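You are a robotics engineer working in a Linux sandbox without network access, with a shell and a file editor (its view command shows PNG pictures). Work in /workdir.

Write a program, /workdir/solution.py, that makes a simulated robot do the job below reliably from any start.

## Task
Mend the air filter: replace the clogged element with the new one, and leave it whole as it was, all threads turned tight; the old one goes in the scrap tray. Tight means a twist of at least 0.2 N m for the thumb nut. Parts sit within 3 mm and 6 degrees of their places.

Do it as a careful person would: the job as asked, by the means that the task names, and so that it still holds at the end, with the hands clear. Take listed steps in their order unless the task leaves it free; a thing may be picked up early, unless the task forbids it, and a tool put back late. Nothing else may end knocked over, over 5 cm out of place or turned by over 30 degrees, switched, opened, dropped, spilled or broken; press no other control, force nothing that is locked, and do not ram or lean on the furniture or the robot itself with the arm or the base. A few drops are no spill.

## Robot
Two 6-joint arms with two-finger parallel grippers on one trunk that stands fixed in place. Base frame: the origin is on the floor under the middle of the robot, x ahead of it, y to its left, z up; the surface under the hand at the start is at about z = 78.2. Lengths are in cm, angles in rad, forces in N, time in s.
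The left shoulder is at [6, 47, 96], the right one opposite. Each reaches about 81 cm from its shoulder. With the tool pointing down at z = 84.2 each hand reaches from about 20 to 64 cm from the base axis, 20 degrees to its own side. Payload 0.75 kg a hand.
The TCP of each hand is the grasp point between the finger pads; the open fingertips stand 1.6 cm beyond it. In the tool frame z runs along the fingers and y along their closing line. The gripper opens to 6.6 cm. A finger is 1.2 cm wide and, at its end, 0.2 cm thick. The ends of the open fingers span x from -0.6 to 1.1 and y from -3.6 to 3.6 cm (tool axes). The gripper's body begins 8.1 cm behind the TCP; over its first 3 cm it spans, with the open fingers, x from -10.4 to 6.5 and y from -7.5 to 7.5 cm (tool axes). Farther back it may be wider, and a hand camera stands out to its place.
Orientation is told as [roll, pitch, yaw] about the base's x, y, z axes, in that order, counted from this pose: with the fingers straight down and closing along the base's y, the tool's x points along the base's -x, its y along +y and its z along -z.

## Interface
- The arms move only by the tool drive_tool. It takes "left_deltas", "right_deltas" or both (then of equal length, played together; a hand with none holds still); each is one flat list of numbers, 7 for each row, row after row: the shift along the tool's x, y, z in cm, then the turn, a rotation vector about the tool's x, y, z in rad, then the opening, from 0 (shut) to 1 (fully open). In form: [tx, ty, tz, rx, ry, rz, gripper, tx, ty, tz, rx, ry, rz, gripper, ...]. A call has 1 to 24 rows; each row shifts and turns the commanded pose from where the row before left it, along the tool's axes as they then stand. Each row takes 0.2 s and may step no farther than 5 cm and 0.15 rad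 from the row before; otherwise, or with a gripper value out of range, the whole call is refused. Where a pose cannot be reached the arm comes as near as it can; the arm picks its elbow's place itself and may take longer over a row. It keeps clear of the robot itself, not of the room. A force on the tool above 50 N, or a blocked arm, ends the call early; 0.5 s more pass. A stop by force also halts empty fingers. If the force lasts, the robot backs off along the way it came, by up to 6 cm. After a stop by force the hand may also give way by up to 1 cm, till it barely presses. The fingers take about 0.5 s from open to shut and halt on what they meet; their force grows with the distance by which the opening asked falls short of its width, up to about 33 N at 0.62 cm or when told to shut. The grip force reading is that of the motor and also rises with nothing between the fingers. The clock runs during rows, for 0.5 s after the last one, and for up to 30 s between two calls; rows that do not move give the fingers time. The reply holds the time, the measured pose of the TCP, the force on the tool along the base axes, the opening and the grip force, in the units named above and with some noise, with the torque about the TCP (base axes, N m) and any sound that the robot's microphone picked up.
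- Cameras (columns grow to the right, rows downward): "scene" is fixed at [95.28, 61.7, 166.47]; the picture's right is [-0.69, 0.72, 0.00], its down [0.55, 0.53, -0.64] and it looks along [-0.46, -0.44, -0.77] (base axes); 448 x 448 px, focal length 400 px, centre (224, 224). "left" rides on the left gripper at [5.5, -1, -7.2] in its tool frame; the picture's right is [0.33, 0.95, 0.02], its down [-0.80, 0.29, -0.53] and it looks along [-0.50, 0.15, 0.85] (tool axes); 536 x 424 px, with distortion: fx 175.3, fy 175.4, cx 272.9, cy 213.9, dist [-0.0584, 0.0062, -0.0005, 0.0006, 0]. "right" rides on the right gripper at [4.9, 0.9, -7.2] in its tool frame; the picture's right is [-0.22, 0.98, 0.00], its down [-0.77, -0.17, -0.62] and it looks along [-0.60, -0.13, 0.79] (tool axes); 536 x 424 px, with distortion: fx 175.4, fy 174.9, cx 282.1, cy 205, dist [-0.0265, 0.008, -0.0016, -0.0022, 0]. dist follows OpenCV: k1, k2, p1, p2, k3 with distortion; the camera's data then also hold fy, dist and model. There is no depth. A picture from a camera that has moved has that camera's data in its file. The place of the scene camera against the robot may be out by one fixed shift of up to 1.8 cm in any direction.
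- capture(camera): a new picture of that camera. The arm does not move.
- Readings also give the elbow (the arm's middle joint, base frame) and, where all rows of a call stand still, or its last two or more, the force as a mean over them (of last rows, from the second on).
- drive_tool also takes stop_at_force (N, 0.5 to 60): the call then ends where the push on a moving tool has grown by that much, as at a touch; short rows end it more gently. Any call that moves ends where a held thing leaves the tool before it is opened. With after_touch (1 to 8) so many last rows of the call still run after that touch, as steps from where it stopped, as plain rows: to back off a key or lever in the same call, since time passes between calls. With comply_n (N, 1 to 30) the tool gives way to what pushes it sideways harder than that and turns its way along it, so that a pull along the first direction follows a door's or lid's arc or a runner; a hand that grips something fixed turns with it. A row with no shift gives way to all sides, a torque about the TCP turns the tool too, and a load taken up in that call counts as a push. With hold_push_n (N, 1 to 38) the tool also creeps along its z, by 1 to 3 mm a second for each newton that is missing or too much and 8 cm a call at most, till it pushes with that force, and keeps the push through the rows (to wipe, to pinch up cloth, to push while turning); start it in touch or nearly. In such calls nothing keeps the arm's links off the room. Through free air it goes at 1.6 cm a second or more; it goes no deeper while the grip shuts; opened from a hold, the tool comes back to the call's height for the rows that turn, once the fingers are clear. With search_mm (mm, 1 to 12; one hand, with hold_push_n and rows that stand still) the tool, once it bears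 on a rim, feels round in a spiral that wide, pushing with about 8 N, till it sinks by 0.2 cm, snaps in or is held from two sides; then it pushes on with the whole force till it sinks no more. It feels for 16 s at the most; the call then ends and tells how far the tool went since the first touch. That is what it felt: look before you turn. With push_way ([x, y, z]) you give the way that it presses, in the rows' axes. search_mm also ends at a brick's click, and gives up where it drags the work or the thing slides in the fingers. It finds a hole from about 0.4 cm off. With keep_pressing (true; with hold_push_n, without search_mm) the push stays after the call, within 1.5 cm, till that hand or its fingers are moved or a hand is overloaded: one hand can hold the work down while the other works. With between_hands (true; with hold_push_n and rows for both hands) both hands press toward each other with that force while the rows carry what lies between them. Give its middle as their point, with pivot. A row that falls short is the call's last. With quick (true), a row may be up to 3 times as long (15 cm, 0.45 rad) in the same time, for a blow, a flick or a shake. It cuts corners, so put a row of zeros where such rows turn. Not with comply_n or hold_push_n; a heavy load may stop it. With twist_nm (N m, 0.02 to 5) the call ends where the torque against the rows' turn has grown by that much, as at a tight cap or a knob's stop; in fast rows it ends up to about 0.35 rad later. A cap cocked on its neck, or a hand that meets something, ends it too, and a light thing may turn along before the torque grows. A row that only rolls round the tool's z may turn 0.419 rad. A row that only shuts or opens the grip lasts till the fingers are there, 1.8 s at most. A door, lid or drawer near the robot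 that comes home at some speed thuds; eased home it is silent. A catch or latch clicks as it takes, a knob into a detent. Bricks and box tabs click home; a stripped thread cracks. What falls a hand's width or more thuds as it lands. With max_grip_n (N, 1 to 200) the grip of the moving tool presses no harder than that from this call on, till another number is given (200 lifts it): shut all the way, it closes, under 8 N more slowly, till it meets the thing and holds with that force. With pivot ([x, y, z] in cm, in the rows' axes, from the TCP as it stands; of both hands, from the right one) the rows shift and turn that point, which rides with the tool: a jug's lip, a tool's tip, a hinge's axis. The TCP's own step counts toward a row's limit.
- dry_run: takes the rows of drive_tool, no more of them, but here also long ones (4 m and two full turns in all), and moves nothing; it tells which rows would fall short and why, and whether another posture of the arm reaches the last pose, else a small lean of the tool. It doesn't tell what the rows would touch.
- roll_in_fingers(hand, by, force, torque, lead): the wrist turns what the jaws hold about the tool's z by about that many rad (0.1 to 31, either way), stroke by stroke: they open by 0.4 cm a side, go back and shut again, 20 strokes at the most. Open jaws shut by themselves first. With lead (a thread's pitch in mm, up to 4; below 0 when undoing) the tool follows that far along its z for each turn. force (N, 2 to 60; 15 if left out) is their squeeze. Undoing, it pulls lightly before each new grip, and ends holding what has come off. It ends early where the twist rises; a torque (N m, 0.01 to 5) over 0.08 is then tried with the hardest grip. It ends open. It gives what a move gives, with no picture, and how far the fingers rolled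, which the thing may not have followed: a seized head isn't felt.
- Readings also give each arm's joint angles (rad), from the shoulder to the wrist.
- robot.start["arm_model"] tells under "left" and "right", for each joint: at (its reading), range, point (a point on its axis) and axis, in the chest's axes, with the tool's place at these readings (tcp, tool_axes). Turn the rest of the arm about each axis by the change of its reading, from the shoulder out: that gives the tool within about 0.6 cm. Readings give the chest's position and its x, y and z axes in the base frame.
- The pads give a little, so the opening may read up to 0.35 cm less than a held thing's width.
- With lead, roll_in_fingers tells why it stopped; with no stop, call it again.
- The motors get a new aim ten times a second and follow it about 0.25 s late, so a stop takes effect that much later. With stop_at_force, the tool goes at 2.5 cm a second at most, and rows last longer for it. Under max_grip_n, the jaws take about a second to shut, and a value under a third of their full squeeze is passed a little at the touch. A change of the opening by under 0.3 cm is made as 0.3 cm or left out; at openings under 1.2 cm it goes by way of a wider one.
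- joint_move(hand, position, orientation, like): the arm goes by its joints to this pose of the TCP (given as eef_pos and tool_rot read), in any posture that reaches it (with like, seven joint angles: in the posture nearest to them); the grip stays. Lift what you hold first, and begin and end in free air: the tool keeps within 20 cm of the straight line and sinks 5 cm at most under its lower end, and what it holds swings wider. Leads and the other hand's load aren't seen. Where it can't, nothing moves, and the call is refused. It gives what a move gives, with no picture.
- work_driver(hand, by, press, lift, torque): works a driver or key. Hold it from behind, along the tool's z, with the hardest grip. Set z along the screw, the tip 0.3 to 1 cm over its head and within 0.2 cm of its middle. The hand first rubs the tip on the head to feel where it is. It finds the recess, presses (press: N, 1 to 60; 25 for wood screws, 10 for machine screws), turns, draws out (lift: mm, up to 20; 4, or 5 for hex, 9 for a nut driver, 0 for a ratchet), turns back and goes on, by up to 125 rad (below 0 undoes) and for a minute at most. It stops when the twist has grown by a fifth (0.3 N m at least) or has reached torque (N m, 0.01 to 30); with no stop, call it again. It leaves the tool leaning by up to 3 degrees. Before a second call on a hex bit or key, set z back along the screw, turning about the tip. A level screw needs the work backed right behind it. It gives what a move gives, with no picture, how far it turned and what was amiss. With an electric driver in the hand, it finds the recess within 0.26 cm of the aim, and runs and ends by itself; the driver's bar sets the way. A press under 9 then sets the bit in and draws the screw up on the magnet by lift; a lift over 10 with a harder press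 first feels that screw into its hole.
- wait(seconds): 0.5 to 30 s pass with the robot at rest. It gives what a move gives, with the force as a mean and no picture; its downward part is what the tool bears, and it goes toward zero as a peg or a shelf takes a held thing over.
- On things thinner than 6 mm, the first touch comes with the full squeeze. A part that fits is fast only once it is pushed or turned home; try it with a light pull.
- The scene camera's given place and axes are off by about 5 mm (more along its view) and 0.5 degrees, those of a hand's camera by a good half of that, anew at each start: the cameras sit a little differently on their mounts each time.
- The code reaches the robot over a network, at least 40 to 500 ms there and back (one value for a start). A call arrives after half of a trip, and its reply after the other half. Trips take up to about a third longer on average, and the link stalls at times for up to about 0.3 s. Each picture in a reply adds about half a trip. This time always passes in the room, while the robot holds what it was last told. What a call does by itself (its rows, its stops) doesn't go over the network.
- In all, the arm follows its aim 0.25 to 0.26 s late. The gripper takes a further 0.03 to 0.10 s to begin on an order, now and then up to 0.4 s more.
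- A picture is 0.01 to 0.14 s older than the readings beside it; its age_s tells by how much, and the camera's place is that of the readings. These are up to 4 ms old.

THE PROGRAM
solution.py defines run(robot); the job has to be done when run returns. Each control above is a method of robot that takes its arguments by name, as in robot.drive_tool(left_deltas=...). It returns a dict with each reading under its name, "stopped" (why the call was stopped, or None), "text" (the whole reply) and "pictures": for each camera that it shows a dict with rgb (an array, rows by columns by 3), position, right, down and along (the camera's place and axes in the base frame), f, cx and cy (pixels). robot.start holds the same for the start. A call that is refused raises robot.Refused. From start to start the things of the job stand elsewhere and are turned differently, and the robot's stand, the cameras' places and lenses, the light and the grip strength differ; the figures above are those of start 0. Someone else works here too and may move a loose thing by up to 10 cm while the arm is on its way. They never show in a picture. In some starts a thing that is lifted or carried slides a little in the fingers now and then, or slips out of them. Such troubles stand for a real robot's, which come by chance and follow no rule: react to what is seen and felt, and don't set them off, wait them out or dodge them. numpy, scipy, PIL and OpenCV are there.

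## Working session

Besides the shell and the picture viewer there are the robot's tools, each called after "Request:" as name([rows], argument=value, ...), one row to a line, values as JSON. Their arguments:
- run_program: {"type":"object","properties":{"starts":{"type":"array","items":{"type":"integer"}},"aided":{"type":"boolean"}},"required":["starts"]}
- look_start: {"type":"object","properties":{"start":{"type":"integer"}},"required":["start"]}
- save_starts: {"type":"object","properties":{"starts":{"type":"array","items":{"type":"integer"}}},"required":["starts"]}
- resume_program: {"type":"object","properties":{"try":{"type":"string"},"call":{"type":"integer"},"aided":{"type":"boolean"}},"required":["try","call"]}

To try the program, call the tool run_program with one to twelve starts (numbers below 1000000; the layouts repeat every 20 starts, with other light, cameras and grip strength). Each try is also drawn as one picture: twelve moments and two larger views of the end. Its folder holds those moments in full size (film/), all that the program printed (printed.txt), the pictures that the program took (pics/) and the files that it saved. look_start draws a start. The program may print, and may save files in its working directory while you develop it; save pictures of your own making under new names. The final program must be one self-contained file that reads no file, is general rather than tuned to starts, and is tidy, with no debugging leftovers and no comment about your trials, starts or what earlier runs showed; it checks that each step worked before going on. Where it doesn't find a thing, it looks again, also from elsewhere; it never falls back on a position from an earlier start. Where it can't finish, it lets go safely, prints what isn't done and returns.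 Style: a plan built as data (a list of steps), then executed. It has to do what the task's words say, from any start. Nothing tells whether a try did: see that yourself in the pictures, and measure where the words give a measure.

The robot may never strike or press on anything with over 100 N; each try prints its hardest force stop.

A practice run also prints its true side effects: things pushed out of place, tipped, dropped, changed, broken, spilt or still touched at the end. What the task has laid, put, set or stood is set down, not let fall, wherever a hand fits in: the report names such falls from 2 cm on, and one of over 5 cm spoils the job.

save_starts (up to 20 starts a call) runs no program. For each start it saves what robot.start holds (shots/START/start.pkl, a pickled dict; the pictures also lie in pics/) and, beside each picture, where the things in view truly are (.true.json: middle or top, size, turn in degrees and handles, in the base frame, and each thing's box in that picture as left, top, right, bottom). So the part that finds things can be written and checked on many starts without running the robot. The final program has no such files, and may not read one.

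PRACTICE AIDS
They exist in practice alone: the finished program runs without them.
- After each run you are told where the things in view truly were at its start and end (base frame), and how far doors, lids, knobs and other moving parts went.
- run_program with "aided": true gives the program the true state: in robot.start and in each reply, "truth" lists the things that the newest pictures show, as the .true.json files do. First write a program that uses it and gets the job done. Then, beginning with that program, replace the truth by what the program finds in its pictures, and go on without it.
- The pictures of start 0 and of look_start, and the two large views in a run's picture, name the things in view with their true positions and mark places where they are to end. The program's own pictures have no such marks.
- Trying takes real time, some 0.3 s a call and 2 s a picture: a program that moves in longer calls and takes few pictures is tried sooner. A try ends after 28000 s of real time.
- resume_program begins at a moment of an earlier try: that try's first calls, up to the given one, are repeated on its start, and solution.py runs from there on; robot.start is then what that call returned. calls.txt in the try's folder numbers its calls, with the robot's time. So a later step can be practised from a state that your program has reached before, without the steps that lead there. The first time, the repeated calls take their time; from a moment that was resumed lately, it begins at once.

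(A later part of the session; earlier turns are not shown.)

```bash
cd /workdir && ls && wc -l src/*.py && cat src/j_job.py
```

```text
__pycache__
dev
pics
runs
shots
solution.py
src
src_old
start0
  120 src/a_geom.py
   91 src/b_view.py
  249 src/c_arm.py
  201 src/d_bench.py
  223 src/e_parts.py
   29 src/f_things.py
  206 src/g_scene.py
  157 src/h_plan.py
  216 src/i_hand.py
  311 src/j_job.py
 1803 total


# ---------------------------------------------------------------- the job

ATTEMPTS = 10
STROKES = 16
STROKE = 2.65                               # the wrist rolls this far to either side
LEAST_THREAD = 0.46                         # the nut rises at least this far till it is free
NEARLY_HOME = 0.22
HOLD_DOWN = 18                              # N; keeps the light filter from turning along
TIGHT = 0.2                                 # N m


class Job(Handler):
    """The steps of the plan.  Each one is repeated until the pictures show that it worked."""

    def insist(self, part, attempt, done):
        """Try until done, looking for the part anew after each try and each mishap."""
        troubled = False
        for _ in range(ATTEMPTS):
            try:
                self.recover() if troubled else attempt()
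                self.find(part)
                troubled = False
                if done():
                    return
            except (Failure, self.robot.Refused) as trouble:
                print(f'  {trouble}')
                troubled = True
        raise DeadEnd(f'too many tries with the {part.name}')

    def back_off(self):
        """Stop pressing, and go straight up as far as the arm allows."""
        arm = self.arm
        if arm:
            arm.relax()
            if not self.held:
                arm.set_grip(min(FULL_OPENING, arm.opening + 2.5))
            lowest = self.held.rims(arm.pose @ self.grip)[:, 2].min() if self.held else arm.pose[2, 3] - TIP
            rises = np.arange(1, self.scene.bench.height + TRAVEL_HEIGHT - lowest)
            arm.move_by(max([0] + [z for z in rises if np.isfinite(arm.strain(shifted(arm.aim, z * UP)))]) * UP, speed=4)
            self.check(None)

    def recover(self):
        self.back_off()
        self.find(self.scene.base)
        if self.held:
            self.deliver('bench')

    # steps
    def survey(self):
        """Calibrate the arms and find everything."""
        for last in (False, True):
            try:
                views = self.tour()
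                for arm in self.arms:
                    mounts = np.array([inverse(view.tool) @ view.told for view in views if view.arm is arm])
                    arm.told_mount = pose(mounts[:, :3, 3].mean(0), Rotation.from_matrix(mounts[:, :3, :3]).mean().as_matrix())
                bench = Bench()
                bench.survey(views, self.arms)
                self.scene = Scene(bench, views)
                break
            except Failure as trouble:
                if last:
                    raise DeadEnd(trouble)
        self.planner = Planner(self.scene)
        spare = self.scene.parts['new element']
        spare.pose = next(iter(self.scene.candidates(spare, views)), None)
        self.find(spare)

    def move(self, name, goal):
        """Carry a part to 'bench', 'scrap tray' or 'filter'."""
        part = self.scene.parts[name]

        def attempt():
            self.pick(part, goal)
            self.deliver(goal)

        self.insist(part, attempt, lambda: self.arrived(part, goal))

    def arrived(self, part, goal):
        scene = self.scene
        if goal == 'bench':
            return not scene.on_stud(part) and scene.base.distance(part.middle) > part.radius + 2 and part.tilt < 0.15
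        if goal == 'scrap tray':
            self.find_tray()
            local = apply(inverse(scene.tray.pose), part.middle)
            return (abs(local) < np.r_[scene.tray.boxes[0, [1, 3]] - 1, part.height / 2 + 1]).all()
        off = part.pose[:3, 3] - scene.on_axis(part.rest)
        return norm(off[:2]) < 0.26 and off[2] < 0.22 and part.tilt < (0.2 if part is scene.nut else 0.09)

    def deliveries(self, arm, part, grip, goal, spots):
        """Cost, tool pose and whether it is over the stud, for the goal or else a place on the way."""
        scene, planner = self.scene, self.planner
        if goal != 'bench':
            threaded = goal == 'filter'
            spot = scene.on_axis(part.rest) if threaded else apply(scene.tray.pose, 0.4 * UP)
            cost, tool = planner.placement(arm, part, grip, spot, threaded, (0,) if threaded else (0, 0.25, np.pi / 2))
            if np.isfinite(cost):
                return cost, tool, threaded
        tilts = (0, 0.2, 0.4, 0.8, 1.15, np.pi / 2, 2.2) if part.height < 1.5 * part.radius else (0, 0.2, 0.4, np.pi / 2)
        best = (np.inf, None, False)
        for extra, spot in spots:
            cost, tool = planner.placement(arm, part, grip, spot, False, tilts)
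            best = min(best, (cost + extra + 8 * (goal != 'bench'), tool, False), key=first)
        return best

    def spots_for(self, arm, part, goal):
        end = self.scene.tray if goal == 'scrap tray' else self.scene.base
        nearest = min(self.arms, key=lambda each: norm(each.shoulder - end.pose[:3, 3]))
        return list(self.planner.free_spots(part, {arm, nearest}))

    def pick(self, part, goal):
        best = (np.inf, None, None)
        for arm in sorted(self.arms, key=lambda each: norm(each.shoulder - part.middle)):
            spots = self.spots_for(arm, part, goal)
            for cost, tool, grip in sorted(self.planner.grasps(arm, part), key=first):
                cost += 0.3 * (arm is not self.arm)
                if cost < best[0]:
                    best = min(best, (cost + self.deliveries(arm, part, grip, goal, spots)[0], arm, tool), key=first)
        _, arm, tool = best
        if arm is None:
            raise DeadEnd(f'no hand gets at the {part.name}')
        note('pick ' + arm.name, tool @ pose(axes=FINGERS_DOWN), best[0])  #DEV
        self.use(arm)
        self.take(part, tool)

    def deliver(self, goal):
        if goal == 'scrap tray':
            tray = copy.copy(self.scene.tray)
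            tray.find(self.scene.bench, self.look(tray.pose[:3, 3], 20), self.scene.open)
            note('tray', tray.pose, tray.score)  #DEV
            if norm((tray.pose - self.scene.tray.pose)[:3, 3]) > 2.2:
                self.scene.tray.pose = tray.pose
        part = self.held
        cost, tool, threaded = self.deliveries(self.arm, part, self.grip, goal, self.spots_for(self.arm, part, goal))
        if not np.isfinite(cost):
            raise DeadEnd(f'there is no room for the {part.name}')
        note('put', tool @ pose(axes=FINGERS_DOWN), cost)  #DEV
        self.thread_on(tool) if threaded else self.set_down(tool)

    def find_tray(self):
        scene = self.scene
        if not (scene.tray.find(scene.bench, self.look(scene.tray.pose[:3, 3], 19, (-2.1, 0, 2.1)), scene.open)
                or scene.tray.find(scene.bench, self.tour(), scene.open)):
            raise DeadEnd('the scrap tray is nowhere to be seen')
        note('tray', self.scene.tray.pose, self.scene.tray.score)  #DEV

    # the thumb nut
    def nut_tool(self, arm, spin=0.0, lean=0.0, shift=np.zeros(3)):
        nut = self.scene.nut
        pinch = np.r_[self.scene.on_axis(0)[:2], nut.pose[2, 3] + nut.hold[1]] + shift
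        axes = hand_axes(arm.heading_to(pinch), lean, spin)
        return pose(pinch - axes @ PINCH, axes)

    def within_reach(self):
        """Take up the arm that can turn the nut, setting the filter a little nearer to it if need be."""
        scene, planner = self.scene, self.planner
        whole = [scene.plate] + [part for part in scene.parts.values() if scene.on_stud(part)]
        others = [thing for thing in scene.things() if thing not in whole]
        sole = apply(scene.plate.pose, box_of_shifts((6.4, 4.8, 0), 1.6))
        options = []
        for arm, shift in itertools.product(self.arms, box_of_shifts((12, 12, 0), 0.75)):
            cost = 0.2 * norm(shift) + 0.25 * shift.any() + 3 * max(0, norm(shift) - 3.9)
            if np.isfinite(arm.strain(self.nut_tool(arm, shift=shift + 2.5 * UP))):
                room = min(np.min([thing.distance(sole + shift) for thing in others]), 1.5)
                cost += arm.strain(self.nut_tool(arm, shift=shift)) + 4 * (1.5 - room) * shift.any()
                options.append((cost, arm, shift))
        if not options:
            raise DeadEnd('the filter is out of reach')
        _, arm, shift = min(options, key=first)
        self.use(arm)
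        if shift.any():
            note('shift', pose(shift))  #DEV
            tools = [self.nut_tool(arm, lean=lean) for lean in np.arange(0, 1, 0.1)]
            self.approach(scene.nut, min(tools, key=lambda tool: planner.cost(arm, tool, 3, 5, whole) + lean_of(tool)), 3)
            self.shut_on(scene.nut, 200)
            start, aim = arm.pose, arm.aim
            self.check(arm.move_by(UP, speed=2.5) or arm.reach(shifted(start, 0.9 * UP), speed=2.5))
            self.check(arm.move_by(shift, speed=2.5) or arm.follow([shifted(aim, shift - 0.1 * UP)], speed=2.5))
            self.check(arm.set_grip(FULL_OPENING) or arm.move_by(3 * UP))
            scene.shift_filter(shift)
            self.find(scene.nut)

    def stroke(self, way, press, twist):
        """Grip the nut, press the filter down by it, twist, and look how high it then stands."""
        arm, nut = self.arm, self.scene.nut
        tool = self.nut_tool(arm, -way * STROKE)
        self.check(arm.descend(tool[2, 3]))
        arm.steer(PINCH, apply(tool, PINCH), 0.07)
        self.shut_on(nut, 200)
        self.check(arm.move_by(np.zeros(3), press=press))
        result = twist()
        self.check(arm.move_by(np.zeros(3)) or arm.set_grip(self.planner.opening_for(nut)))
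        views = [arm.photo()]
        if abs(arm.joints[5] + way * STROKE) < 1:
            self.check(arm.roll_to(0))
            views.append(arm.photo())
        self.check(arm.roll_to(-way * STROKE))
        if not self.scene.refit(nut, views + [arm.photo()]):
            raise Failure('the thumb nut is not where it was')
        return result

    def unscrew(self):
        """Turn the nut till it has risen through its thread and rises no more."""
        scene = self.scene
        self.find(scene.nut)
        heights = [scene.proud(scene.nut)]

        def free():
            return len(heights) > 3 and heights[-1] > LEAST_THREAD and heights[-1] - heights[-3] < 0.07

        def attempt():
            self.within_reach()
            self.approach(scene.nut, self.nut_tool(self.arm, STROKE), 2.5)
            for _ in range(STROKES):
                loose = heights[-1] > min(heights[0] + 0.14, NEARLY_HOME)
                self.stroke(-1, 4 if loose else HOLD_DOWN, lambda: self.check(self.arm.roll_to(-STROKE)))
                heights.append(scene.proud(scene.nut))
                note('proud', scene.nut.pose, heights[-1])  #DEV
                if free():
                    break
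            self.check(self.arm.move_by(2 * UP))

        self.insist(scene.nut, attempt, free)
        scene.nut.rest = scene.nut.seat + max(heights[-3:])

    def tighten(self):
        """Run the nut down its thread, and twist it home."""
        scene, idle, twists = self.scene, [], [0.0]

        def run_down():
            self.check(self.arm.roll_to(STROKE))
            return 0.0

        def twist_home():
            """The twist that the nut took, beyond the wrist's own friction."""
            arm = self.arm
            if not arm.roll_to(STROKE - 0.3, 0.6, twist_nm=TIGHT):
                idle.append(arm.twist)
                return 0.0
            self.check(arm.move_by(np.zeros(3), press=HOLD_DOWN))
            felt = []
            for spin in arm.joints_for(arm.aim)[5] + np.linspace(0.04, 0.32, 8):
                self.check(arm.roll_to(spin))
                felt.append(arm.twist - np.median(idle or [0.1]))
                note('thumb nut', pose([spin, arm.joints[5], np.median(idle or [0.1])]), felt[-1], 'twist')  #DEV
            return sorted(felt)[-2]

        def tight():
            return twists[-1] > 1.1 * TIGHT and scene.proud(scene.nut) < NEARLY_HOME

        def attempt():
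            self.within_reach()
            self.approach(scene.nut, self.nut_tool(self.arm, -STROKE), 2)
            for _ in range(STROKES):
                far = scene.proud(scene.nut) > NEARLY_HOME
                twists.append(self.stroke(1, 7, run_down) if far else self.stroke(1, HOLD_DOWN, twist_home))
                note('proud', scene.nut.pose, scene.proud(scene.nut))  #DEV
                if tight():
                    break
            self.check(self.arm.move_by(2.5 * UP))

        self.insist(scene.nut, attempt, tight)

    def withdraw(self):
        self.use(None)

    def let_go(self):
        """Put down what is held, on the spot if there is no better place, and take the hand away."""
        def on_the_spot():
            part = self.held
            drop = part.rims(part.pose)[:, 2].min() - self.scene.support(part.middle)
            self.arm.move_by(-drop * UP, speed=2.5, stop_at_force=12)
            self.release(3)

        for step in (self.back_off, lambda: self.held and self.deliver('bench'), lambda: self.held and on_the_spot(),
                     self.back_off, self.withdraw):
            try:
                step()
            except (Failure, DeadEnd, self.robot.Refused) as trouble:
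                print(f'  {trouble}')


PLAN = [
    ('find the filter, the new element and the tray', Job.survey),
    ('unscrew the thumb nut', Job.unscrew),
    ('lay the thumb nut aside', Job.move, 'thumb nut', 'bench'),
    ('lay the bowl aside', Job.move, 'bowl', 'bench'),
    ('lay the retainer aside', Job.move, 'retainer', 'bench'),
    ('put the clogged element in the scrap tray', Job.move, 'clogged element', 'scrap tray'),
    ('fit the new element', Job.move, 'new element', 'filter'),
    ('fit the retainer', Job.move, 'retainer', 'filter'),
    ('fit the bowl', Job.move, 'bowl', 'filter'),
    ('put the thumb nut on', Job.move, 'thumb nut', 'filter'),
    ('tighten the thumb nut', Job.tighten),
    ('take the hands clear', Job.withdraw),
]


def run(robot):
    job = Job(robot)
    for index, (what, step, *details) in enumerate(PLAN):
        print(what)
        try:
            step(job, *details)
        except (Failure, DeadEnd, robot.Refused) as trouble:
            job.let_go()
            print(f'Stopped: {trouble}. Not done: ' + '; '.join(entry[0] for entry in PLAN[index:]))
            return
    print('The filter is mended.')
```

```bash
cd /workdir && cat src/i_hand.py
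```

```text
# ---------------------------------------------------------------- handling

SURVEY = [  # x, y toward the arm's side, z, lean and spin of the poses that map the bench
    (33, 22, 106, 0.25, 0.3), (44, 14, 106, 0.3, -0.9), (49, 10, 100, 0.5, 0.0),
    (44, 2, 101, 0.45, 1.0), (38, -4, 101, 0.4, -0.5), (33, 4, 101, 0.0, 1.9),
    (34, 10, 100, 0.0, 0.4), (34, 10, 100, 0.0, -1.6), (27, 14, 101, -0.35, 0.0)]
REST = (26, 38, 110)
CARRYING_GRIP = 14
GUARD = dict(speed=2.5, stop_at_force=25)


class Handler:
    """Looks at parts, and takes and puts them, with one arm at work and the other at rest."""

    def __init__(self, robot):
        self.robot = robot
        self.arms = [Arm(robot, 'left'), Arm(robot, 'right')]
        self.arm = self.scene = self.planner = None
        self.held = self.grip = None

    # moving
    @staticmethod
    def rest_pose(arm):
        point = np.multiply(REST, [1, arm.side, 1])
        return pose(point, hand_axes(arm.heading_to(point), 0.2))

    def use(self, arm):
        if self.arm not in (arm, None):
            self.travel(self.rest_pose(self.arm))
        self.arm = arm

    def travel(self, goal):
        load = ([self.held], self.held.rims(self.grip)) if self.held else ()
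        for tool in self.planner.route(self.arm, goal, *load):
            self.check(self.arm.swing_to(tool))

    def check(self, stopped):
        """After a move: the load is still there, and nothing was in the way."""
        part = self.held
        if part:
            part.pose = self.arm.pose @ self.grip
            if self.arm.opening < part.hold[0]:
                self.held = None
                self.scene.let_fall(part)
                raise Failure(f'the {part.name} slipped out of the fingers')
        if stopped:
            raise Failure(f'the {self.arm.name} arm stopped: {stopped}')

    # looking
    def tour(self):
        """Pictures of the whole bench."""
        views = []
        self.use(None)
        for arm in self.arms:
            arm.swing_to(self.rest_pose(arm))
        for arm in self.arms:
            for x, y, z, lean, spin in SURVEY:
                point = (x, arm.side * y, z)
                tool = pose(point, hand_axes(arm.heading_to(point), lean, -arm.side * spin))
                if np.isfinite(arm.strain(tool)):
                    arm.swing_to(tool)
                    arm.set_grip(FULL_OPENING)
                    views.append(arm.photo())
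            arm.swing_to(self.rest_pose(arm))
        return views

    def look(self, point, distance, spins=(-1.2, 1.2)):
        """Pictures of a point from several sides."""
        plans = {arm: [self.planner.viewpoint(arm, point, distance, spin) for spin in spins]
                 for arm in ([self.arm] if self.held else self.arms)}
        self.use(min(plans, key=lambda arm: np.mean([min(cost, 9) for cost, _ in plans[arm]]) - 2 * (arm is self.arm)))
        views = []
        for cost, tool in plans[self.arm][::1 if self.arm.joints[5] < 0 else -1]:
            if np.isfinite(cost):
                self.travel(tool)
                self.check(self.arm.set_grip(0 if self.held else FULL_OPENING))
                views.append(self.arm.photo())
                if self.held:
                    views[-1].mask(self.held.rims(self.held.pose))
        return views

    def inspect(self, part):
        """Look closely at where a part is thought to be; tells whether it is there."""
        top = self.scene.base if self.scene.on_stud(part) else part
        point = np.r_[part.middle[:2], top.rims(top.pose)[:, 2].max()]
        return self.scene.refit(part, self.look(point, 5))

    def find(self, part):
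        """Look for a part where it was, then round about, then all over the bench."""
        scene = self.scene
        last = None if part.pose is None else part.middle
        if last is not None and self.inspect(part):
            return
        mounted = scene.on_stud(part)
        for wide in (False, True, True):
            if wide or last is None:
                views = self.tour()
            else:
                views = self.look(np.r_[last[:2], scene.bench.height], 19, (-2.3, -0.8, 0.8, 2.3))
            if mounted and scene.search_filter(views) and part.pose is not None and self.inspect(part):
                return
            if part is not scene.base:
                for part.pose in scene.candidates(part, views, last):
                    if self.inspect(part):
                        return
                part.pose = None
        raise DeadEnd(f'the {part.name} is nowhere to be seen')

    def watch_load(self):
        """See how the load sits in the fingers; glass is turned to show against other backgrounds."""
        part, arm, views = self.held, self.arm, []
        spin = arm.joints_for(arm.aim)[5]
        for back in (0.7, 0.35, 0) if part.glassy else (0,):
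            if part.glassy:
                self.check(arm.roll_to(spin - np.copysign(back, spin), 1.0))
            views.append(arm.photo())
        tool = arm.pose
        for view in views:
            view.pose = views[-1].pose
        part.pose = tool @ self.grip
        found = self.scene.refit_held(part, views, tool)
        if found is not None:
            note('regrip', inverse(part.pose) @ found)  #DEV
            part.pose, self.grip = found, inverse(tool) @ found
        return views[-1]

    # taking
    def shut_on(self, part, force):
        self.check(self.arm.set_grip(0, max_grip_n=force))
        if not -0.8 < self.arm.opening - 2 * part.hold[0] < 0.5:
            raise Failure(f'the fingers missed the {part.name}')

    def approach(self, part, tool, rise):
        """Bring the open fingers round a part, making sure on the way that it is still there."""
        arm, before = self.arm, part.middle
        self.travel(shifted(tool, rise * UP))
        self.check(arm.set_grip(self.planner.opening_for(part)))
        if not self.scene.refit(part, [arm.photo()]):
            raise Failure(f'the {part.name} is not where it was')
        tool = shifted(tool, part.middle - before)
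        arm.steer(PINCH, apply(tool, PINCH), 0.2)
        self.check(arm.descend(tool[2, 3], **GUARD))
        arm.steer(PINCH, apply(tool, PINCH), 0.1)

    def take(self, part, tool):
        arm, rise = self.arm, self.planner.rise(part, self.scene.on_stud(part))
        self.approach(part, tool, rise)
        self.shut_on(part, CARRYING_GRIP)
        self.scene.refit(part, [arm.photo()])
        if part.reversible and part.pose[:3, 2] @ (apply(tool, PINCH) - part.middle) < 0:
            part.pose = part.flipped(part.pose)
        self.held, self.grip = part, inverse(arm.pose) @ part.pose
        self.check(arm.move_by(rise * UP, speed=4))
        self.watch_load()

    # putting
    def release(self, rise):
        part, arm = self.held, self.arm
        self.check(arm.relax())
        self.held = None
        self.check(arm.set_grip(max(self.planner.opening_for(part), arm.opening + 1)))
        self.check(arm.move_by(rise * UP, speed=6))

    def tool_for(self, at):
        """The nearest pose of the tool that gives the load this place and axis."""
        tool = self.arm.pose
        axes = turn_onto((tool @ self.grip)[:3, 2], at[:3, 2]) @ tool[:3, :3]
        return pose(at[:3, 3] - axes @ self.grip[:3, 3], axes)

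    def lower(self, level, gates=(), axis=None):
        """Lower the load till it rests on something; returns how far that is above the level.

        The steps are short where it may catch.  With an axis, each step centres its bore on that.
        """
        part, arm = self.held, self.arm
        lows = [np.inf] * 3 + [part.lowest]
        while lows[-1] > level - 0.15 and lows[-4] - lows[-1] > 0.12 and lows[-2] > level + 0.12:
            ahead = [gate for gate in gates if gate < lows[-1] + 0.3]
            step = np.clip(lows[-1] - max([level] + ahead) - 0.9, 0.3, 2.5)
            bore = part.bores[0, 1] * UP * bool(ahead)
            miss = np.zeros(3) if axis is None else axis - apply(part.pose, bore)
            self.check(arm.follow([shifted(arm.swayed(apply(self.grip, bore), 0.6 * miss), -step * UP)], **GUARD))
            lows.append(part.lowest)
            note('step', pose(miss * [1, 1, 0] + (lows[-1] - level) * UP), arm.reading[arm.name + '_ft_force'][2])  #DEV
        return lows[-1] - level

    def set_down(self, tool):
        """Stand the load where it would be with the tool in this pose."""
        part, rise, at = self.held, self.planner.rise(self.held, False), tool @ self.grip
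        self.travel(shifted(tool, rise * UP))
        self.watch_load()
        self.check(self.arm.reach(self.tool_for(shifted(at, UP)), **GUARD))
        short = self.lower(part.rims(at)[:, 2].min())
        note('down', part.pose, short)  #DEV
        self.release(rise)

    def thread_on(self, tool):
        """Lower the load over the stud, lifting it and trying a little aside where it catches."""
        part, arm, scene = self.held, self.arm, self.scene
        rise, foot = self.planner.rise(part, True), scene.base.pose[2, 3]
        self.travel(shifted(tool, rise * UP))
        height = part.rest + rise
        for count in range(9):
            if not scene.refit_filter([arm.photo() if count and part.glassy else self.watch_load()]):
                raise Failure('the filter is not where it was')
            self.check(arm.reach(self.tool_for(pose(scene.on_axis(height))), **GUARD))
            aside = 0.06 * np.sqrt(count) * rot_z(2.4 * count)[:, 0]
            short = self.lower(foot + part.rest, foot + part.gates, scene.on_axis(0) + aside)
            note(part.name, part.pose, short, 'seated %d' % count)  #DEV
            if short < 0.2:
                return self.release(rise)
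            height = part.rest + short + 1.3
            self.check(arm.relax() or arm.move_by(1.5 * UP, speed=4))
        raise Failure(f'the {part.name} does not go over the stud')
```

```bash
cd /workdir && cat src/a_geom.py src/b_view.py src/c_arm.py
```

```text
"""Replace the clogged element of an air filter with two soft, imprecise arms.

The hand cameras first map the bench top, which calibrates both arms.  The parts are
then located by fitting their outlines, and the steps of PLAN are carried out and checked
one by one.  Lengths are in cm, angles in rad; poses are 4 x 4 matrices in the base frame.
"""
import copy
import functools
import itertools

import cv2
import numpy as np
from scipy.optimize import least_squares
from scipy.spatial.transform import Rotation

UP = np.array([0.0, 0.0, 1.0])


class Failure(Exception):
    """Something did not work, but may when tried again."""


class DeadEnd(Exception):
    """The job can't go on."""


def first(items):
    return items[0]


# ---------------------------------------------------------------- geometry

def unit(v):
    return v / (np.linalg.norm(v, axis=-1, keepdims=True) + 1e-12)


def norm(v):
    return np.linalg.norm(v, axis=-1)


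def angle_between(a, b):
    return float(np.arccos(np.clip(a @ b, -1, 1)))


def rot_x(a):
    c, s = np.cos(a), np.sin(a)
    return np.array([[1, 0, 0], [0, c, -s], [0, s, c]])


def rot_y(a):
    c, s = np.cos(a), np.sin(a)
    return np.array([[c, 0, s], [0, 1, 0], [-s, 0, c]])


def rot_z(a):
    c, s = np.cos(a), np.sin(a)
    return np.array([[c, -s, 0], [s, c, 0], [0, 0, 1]])


def circle(count):
    a = np.linspace(0, 2 * np.pi, count, endpoint=False)
    return np.c_[np.cos(a), np.sin(a), np.zeros(count)]


def turn(vector):
    return cv2.Rodrigues(np.array(vector, float))[0]


def turn_vector(matrix):
    return Rotation.from_matrix(matrix).as_rotvec()


def turn_onto(a, b):
    """The shortest turn that takes the direction a to the direction b."""
    across = np.cross(a, b)
    if norm(across) < 1e-9:
        across = np.cross(a, [0.6, 0.8, 0.0])
    return turn(unit(across) * angle_between(a, b))


def pose(position=(0, 0, 0), axes=np.eye(3)):
    matrix = np.eye(4)
    matrix[:3, :3], matrix[:3, 3] = axes, position
    return matrix


def inverse(p):
    return pose(-p[:3, :3].T @ p[:3, 3], p[:3, :3].T)


def apply(p, points):
    return np.asarray(points, float) @ p[:3, :3].T + p[:3, 3]


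def shifted(p, by):
    return pose(p[:3, 3] + by, p[:3, :3])


def blend(a, b, share):
    swing = turn_vector(a[:3, :3].T @ b[:3, :3])
    return pose(a[:3, 3] + share * (b[:3, 3] - a[:3, 3]), a[:3, :3] @ turn(share * swing))


def gap(a, b):
    """Shift and turn (base axes) that lead from pose a to pose b."""
    return np.r_[b[:3, 3] - a[:3, 3], turn_vector(b[:3, :3] @ a[:3, :3].T)]


def nudged(p, by):
    return pose(p[:3, 3] + by[:3], turn(by[3:]) @ p[:3, :3])


FINGERS_DOWN = np.diag([-1.0, 1.0, -1.0])


def hand_axes(heading, lean=0.0, spin=0.0):
    """Fingers down, leaning toward the heading, and spun about their own direction."""
    return rot_z(heading) @ rot_y(-lean) @ FINGERS_DOWN @ rot_z(spin)


# ---------------------------------------------------------------- pictures

# Convex pieces of one finger in tool axes, with y counted outward from its pad.
FINGER = [np.array(piece) for piece in (
    [(-0.6, 0.15, 1.75), (0.7, 0.0, 1.75), (0.7, 0.25, 1.75), (2.3, 0.45, -3.95), (2.3, 2.1, -3.95),
     (-1.85, 0.4, -4.45), (-1.85, 2.0, -4.45)],
    [(2.4, 0.3, -4.2), (2.85, 0.2, -4.7), (2.85, 2.35, -4.7), (2.4, 2.35, -4.2), (3.1, 2.3, -5.6),
     (2.3, 0.4, -8.1), (2.3, 2.8, -8.1), (-1.2, 0.4, -8.1), (-1.2, 2.8, -8.1), (-1.85, 0.4, -4.45)])]


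class View:
    """A picture with its camera; a hand's view also knows its arm's state."""

    def __init__(self, picture):
        self.rgb = np.ascontiguousarray(picture['rgb'])
        self.image = cv2.GaussianBlur(self.rgb.astype(np.float32), (0, 0), 0.6)
        self.focal = np.array([picture['f'], picture.get('fy', picture['f'])])
        self.centre = np.array([picture['cx'], picture['cy']]) - 0.5
        self.lens = np.array(picture.get('dist', np.zeros(5)), float)[:4]
        axes = np.array([picture['right'], picture['down'], picture['along']]).T
        self.told = pose(picture['position'], Rotation.from_matrix(axes).as_matrix())
        self.pose = self.told.copy()
        self.clear = np.ones(self.rgb.shape[:2], np.uint8)
        self.arm = self.joints = self.tool = self.opening = None

    @property
    def eye(self):
        return self.pose[:3, 3]

    def contrast(self):
        """Per pixel, the doubled direction of the colour gradient, of length up to one."""
        dx, dy = (cv2.Sobel(self.image, cv2.CV_32F, *order) / 8 for order in ((1, 0), (0, 1)))
        xx, xy, yy = (dx * dx).sum(2), (dx * dy).sum(2), (dy * dy).sum(2)
        faint = (3 + 0.04 * self.image.mean(2)) ** 2
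        return np.dstack([xx - yy, 2 * xy]) * (self.clear / (xx + yy + faint))[..., None]

    def directions(self, points):
        return unit(apply(inverse(self.pose), points))

    def pixels_of(self, local):
        depth = np.maximum(local[..., 2], np.hypot(local[..., 0], local[..., 1]) / 5 + 1e-6)
        x, y = local[..., 0] / depth, local[..., 1] / depth
        k1, k2, p1, p2 = self.lens
        r = np.minimum(x * x + y * y, 4.5)
        swell = 1 + k1 * r + k2 * r * r
        bent = np.stack([x * swell + 2 * p1 * x * y + p2 * (r + 2 * x * x),
                         y * swell + p1 * (r + 2 * y * y) + 2 * p2 * x * y], -1)
        return np.where(local[..., 2:] > 0, bent * self.focal + self.centre, -1e3)

    def project(self, points):
        return self.pixels_of(apply(inverse(self.pose), points))

    def sees(self, pixels):
        return sample(self.clear, pixels, cv2.INTER_NEAREST) > 0

    def mask(self, corners):
        """Leave out what the convex body with these corners covers."""
        shares = np.linspace(0, 1, 6)[:, None, None, None]
        points = (corners[:, None] * shares + corners[None] * (1 - shares)).reshape(-1, 3)
        local = apply(inverse(self.pose), points)
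        outline = self.pixels_of(local[local[:, 2] > 0.05]).round().astype(np.int32)
        covered = np.zeros_like(self.clear)
        covered[[0, -1]] = covered[:, [0, -1]] = 1
        if len(outline):
            cv2.fillConvexPoly(covered, cv2.convexHull(outline), 1)
        self.clear = self.clear * (1 - cv2.dilate(covered, disc(3)))

    def without(self, bodies):
        """A copy of the view with these convex bodies left out."""
        rest = copy.copy(self)
        for corners in bodies:
            rest.mask(corners)
        rest.contrast = self.contrast * rest.clear[..., None]
        return rest


def disc(radius):
    size = 2 * int(round(radius)) + 1
    return cv2.getStructuringElement(cv2.MORPH_ELLIPSE, (size, size))


def sample(image, pixels, mode=cv2.INTER_LINEAR):
    """The image's values at an array of pixels of any shape; zero outside."""
    count = pixels.size // 2
    grid = np.zeros((count // 1024 + 1, 1024, 2), np.float32)
    grid.reshape(-1, 2)[:count] = pixels.reshape(-1, 2)
    values = cv2.remap(image, grid, None, mode).reshape((-1,) + image.shape[2:])
    return values[:count].reshape(pixels.shape[:-1] + image.shape[2:])


# ---------------------------------------------------------------- arms

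FULL_OPENING = 6.6
TIP = 1.6                                   # fingertips beyond the TCP
PINCH = np.array([0.0, 0.0, 1.0])           # where the pads bear, in tool axes
UPPER_ARM = np.array([6.0, 0.0, 30.0])      # shoulder to elbow with the shoulder at zero
FOREARM, HAND = 30.0, 19.97
FLANGE = np.array([[0, 0, 1.0], [0, 1, 0], [-1, 0, 0]])
STICTION = np.array([0.003, 0.012, 0.007, 0.001, 0.001, 0.005])   # lag of each joint
STIFFNESS = 27500.0                         # of shoulder, elbow and wrist, N cm per rad
MAX_SPIN = 2.98
LEAST_ELBOW = 0.36                          # a little short of the straight arm


class Arm:
    """One arm, with its calibration and the pose that it was last told to take."""

    def __init__(self, robot, name):
        self.robot, self.name = robot, name
        self.side = 1 if name == 'left' else -1
        self.signs = np.array([-self.side, 1, 1, -self.side, 1, -self.side])
        self.shoulder = np.add(robot.start['arm_model'][name]['point'][1],
                               np.round(robot.start['chest position'], 1))
        self.offsets, self.shift, self.flex = np.zeros(6), np.zeros(3), np.zeros(2)
        self.reading = robot.start
        self.told_mount = inverse(self.read_pose) @ View(robot.start['pictures'][name]).told
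        self.mount = self.told_mount.copy()
        self.ways = np.zeros(6)             # -1 to 1: how each joint last moved
        self.press = 0.0
        self.command = self.command_for(self.joints)
        self.grip = 1.0
        self.aim = self.pose

    # kinematics as the motors see them
    def chain(self, q):
        """Elbow, wrist and tool pose for these joint angles."""
        waist = rot_z(q[0])
        fore = waist @ rot_y(q[1] + q[2] - np.pi / 2)
        axes = fore @ rot_x(q[3]) @ rot_y(q[4]) @ rot_x(q[5]) @ FLANGE
        elbow = self.shoulder + waist @ rot_y(q[1]) @ UPPER_ARM
        wrist = elbow + FOREARM * fore[:, 0]
        return elbow, wrist, pose(wrist + HAND * axes[:, 2], axes)

    def forward(self, q):
        return self.chain(q)[2]

    def solve(self, tool):
        wrist = tool[:3, 3] - HAND * tool[:3, 2] - self.shoulder
        span, upper = norm(wrist), norm(UPPER_ARM)
        heading, rise = np.arctan2(wrist[1], wrist[0]), np.arcsin(wrist[2] / span)
        above = np.arccos(np.clip((upper ** 2 + span ** 2 - FOREARM ** 2) / (2 * upper * span), -1, 1))
        below = np.arccos(np.clip((FOREARM ** 2 + span ** 2 - upper ** 2) / (2 * FOREARM * span), -1, 1))
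        shoulder = np.arctan2(UPPER_ARM[2], UPPER_ARM[0]) - rise - above
        m = (rot_z(heading) @ rot_y(below - rise)).T @ tool[:3, :3] @ FLANGE.T
        return np.array([heading, shoulder, np.pi / 2 - shoulder - rise + below,
                         np.arctan2(m[1, 0], -m[2, 0]), np.arccos(np.clip(m[0, 0], -1, 1)),
                         np.arctan2(m[0, 1], m[0, 2])])

    @staticmethod
    def levers(q):
        """How hard gravity pulls on shoulder and elbow, about 1 at full stretch."""
        fore = np.sin(q[1] + q[2]) + 0.3 * np.sin(q[1] + q[2] + q[4])
        return np.array([0.5 * (np.sin(q[1] + 0.2) + fore), fore])

    def sag(self, q):
        return np.r_[0, self.levers(q) * [0.026, 0.009], 0, 0.001, 0]

    # calibrated kinematics
    def joint_errors(self, q):
        return self.offsets + np.r_[0, self.flex * self.levers(q), 0, 0, 0]

    def corrected(self, read, q):
        """Where the tool truly is when the motors read this pose and these angles."""
        true = shifted(self.forward(q + self.joint_errors(q)), self.shift)
        return true @ inverse(self.forward(q)) @ read

    def joints_for(self, tool):
        q = self.solve(shifted(tool, -self.shift))
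        return q - self.joint_errors(q)

    def strain(self, tool):
        """0 for an easy pose, growing toward the joints' limits, infinite beyond them."""
        q = self.joints_for(tool)
        if not (LEAST_ELBOW < q[2] < 2.6 and -0.8 < q[1] < 1.19 and abs(q[3]) < 1.9
                and 0.3 < q[4] < 2.15 and abs(q[5]) < MAX_SPIN):
            return np.inf
        return 2 * max(0, 0.85 - q[2]) + 2 * max(0, 0.6 - q[4])

    # readings
    @property
    def read_pose(self):
        axes = Rotation.from_euler('xyz', self.reading[self.name + '_tool_rot']).as_matrix()
        return pose(self.reading[self.name + '_eef_pos'], axes @ FINGERS_DOWN)

    @property
    def joints(self):
        return self.signs * np.delete(self.reading[self.name + '_joint angles'], 2)

    @property
    def pose(self):
        return self.corrected(self.read_pose, self.joints)

    @property
    def opening(self):
        return self.reading[self.name + '_gripper_width']

    @property
    def twist(self):
        """Torque that works against a positive roll of the tool."""
        return -float(np.dot(self.reading[self.name + '_moment'], self.read_pose[:3, 2]))

    def heading_to(self, point):
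        return float(np.arctan2(point[1] - self.shoulder[1], point[0] - self.shoulder[0]))

    def photo(self):
        view = View(self.robot.capture(camera=self.name)['pictures'][self.name])
        view.arm, view.joints, view.opening = self, self.joints, self.opening
        view.tool = self.read_pose
        self.place_view(view)
        return view

    def place_view(self, view):
        tool = self.corrected(view.told @ inverse(self.told_mount), view.joints)
        view.pose, view.clear = tool @ self.mount, np.ones_like(view.clear)
        for piece, side in itertools.product(FINGER, (1, -1)):
            view.mask(apply(tool, (piece + [0, view.opening / 2, 0]) * [1, side, 1]))

    # motion
    def command_for(self, q):
        """What to tell the soft arm so that it comes to these angles and presses as wanted."""
        elbow, wrist, tool = self.chain(q)
        levers = (tool[:3, 3] - [self.shoulder, elbow, wrist]) @ rot_z(q[0])[:, 0]
        give = np.insert(levers, [0, 2, 3], 0) * self.press / STIFFNESS
        return self.forward(q - self.sag(q) + self.ways * STICTION + give)

    def swing_to(self, tool):
        """Move through free air by the joints; this also fixes the commanded pose."""
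        q = self.joints_for(tool)
        self.ways, self.press = np.clip(4 * (q - self.joints) / STICTION, -1, 1), 0.0
        command = self.command_for(q)
        angles = Rotation.from_matrix(command[:3, :3] @ FINGERS_DOWN).as_euler('xyz')
        try:
            self.reading = self.robot.joint_move(
                hand=self.name, position=command[:3, 3].tolist(), orientation=angles.tolist(),
                like=np.insert(self.signs * q, 2, 0).tolist())
        except self.robot.Refused:
            between = np.linspace(self.joints_for(self.aim), q, 13)[1:]
            return self.follow([self.corrected(self.forward(each), each) for each in between])
        self.command, self.aim = command, tool
        return self.stop()

    def stop(self):
        """Why the last call ended early, or None; the arm then holds the pose it got to."""
        reason = self.reading['stopped']
        if reason:
            self.command, self.aim = self.read_pose, self.pose
        elif 'out of reach' in self.reading['text']:
            self.command, self.aim, reason = self.command_for(self.joints), self.pose, 'out of reach'
        return reason

    def follow(self, waypoints, speed=12.0, rate=0.6, press=0.0, rest=1, **options):
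        """Drive through true poses; returns why the robot stopped early, or None."""
        self.press = press
        if press:
            self.ways[1:3] = 1
        before, commands = self.joints_for(self.aim), []
        for goal in waypoints:
            way = gap(self.aim, goal)
            count = int(max(1, np.ceil(5 * max(norm(way[:3]) / speed, norm(way[3:]) / rate))))
            for k in range(count):
                q = self.joints_for(blend(self.aim, goal, (k + 1) / count))
                self.ways = np.clip(self.ways + 4 * (q - before) / STICTION, -1, 1)
                commands.append(self.command_for(q))
                before = q
            self.aim = goal
        rows = []
        for command in commands:
            start, way = self.command, gap(self.command, command)
            count = int(max(norm(way[:3]) / 4.8, norm(way[3:]) / 0.146)) + 1
            for k in range(count):
                step = inverse(self.command) @ blend(start, command, (k + 1) / count)
                rows.append(self.row(step[:3, 3], turn_vector(step[:3, :3])))
        return self.send(rows + [self.row()] * rest, **options)

    def row(self, shift=(0, 0, 0), swing=(0, 0, 0)):
        """One row for drive_tool, rounded as the robot takes it."""
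        shift, swing = np.round(shift, 2), np.round(swing, 3)
        self.command = self.command @ pose(shift, turn(swing))
        return np.r_[shift, swing, round(self.grip, 3)]

    def send(self, rows, **options):
        for batch in np.array_split(rows, (len(rows) + 23) // 24):
            self.reading = self.robot.drive_tool(**{self.name + '_deltas': batch.ravel().tolist()}, **options)
            if self.stop():
                break
        return self.stop()

    def move_by(self, shift, **options):
        return self.follow([shifted(self.aim, shift)], **options)

    def roll_to(self, spin, rate=2.0, **options):
        """Turn the last joint alone."""
        angle = spin - self.joints_for(self.aim)[5]
        count = int(5 * abs(angle) / rate) + 1
        self.aim = self.aim @ pose(axes=rot_z(angle))
        rows = [self.row(swing=(0, 0, angle / count)) for _ in range(count)]
        return self.send(rows + [self.row()], **options)

    def set_grip(self, opening, **options):
        self.grip = float(np.clip(opening / FULL_OPENING, 0, 1))
        return self.send([self.row()], **options)

    def reach(self, tool, **options):
        """Move on by as much as the hand is read to be short of this pose."""
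        return self.follow([nudged(self.aim, gap(self.pose, tool))], **options)

    def descend(self, height, **options):
        """Come to a height from above, in ever shorter steps, since the joints stick and slip."""
        for _ in range(10):
            above = self.pose[2, 3] - height
            if -0.25 < above < 0.17:
                return None
            if self.pose[2, 3] - self.aim[2, 3] > 1.8:
                break
            stopped = self.move_by((0.2 - above if above < 0 else -max(above - 0.6, 0.7 * above)) * UP, **options)
            if stopped:
                return stopped
        return 'it does not get to the height'

    def relax(self):
        """Stop pressing on anything, without moving."""
        self.aim, self.ways = self.pose, np.zeros(6)
        return self.follow([self.aim])

    def swayed(self, point, by):
        """The aim with a point of the tool moved sideways by the wrist, which sticks least."""
        lever = self.pose[:3, :3] @ (point + HAND * UP)
        swing = np.cross(UP, by) / lever[2]
        return nudged(self.aim, np.r_[np.cross(swing, HAND * self.aim[:3, 2]), swing])

    def steer(self, point, target, within):
        """Bring a point of the tool over the target."""
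        for _ in range(4):
            miss = (target - apply(self.pose, point)) * [1, 1, 0]
            if norm(miss) < within:
                return
            self.follow([shifted(self.aim, miss) if norm(miss) > 0.45 else self.swayed(point, miss)])
```

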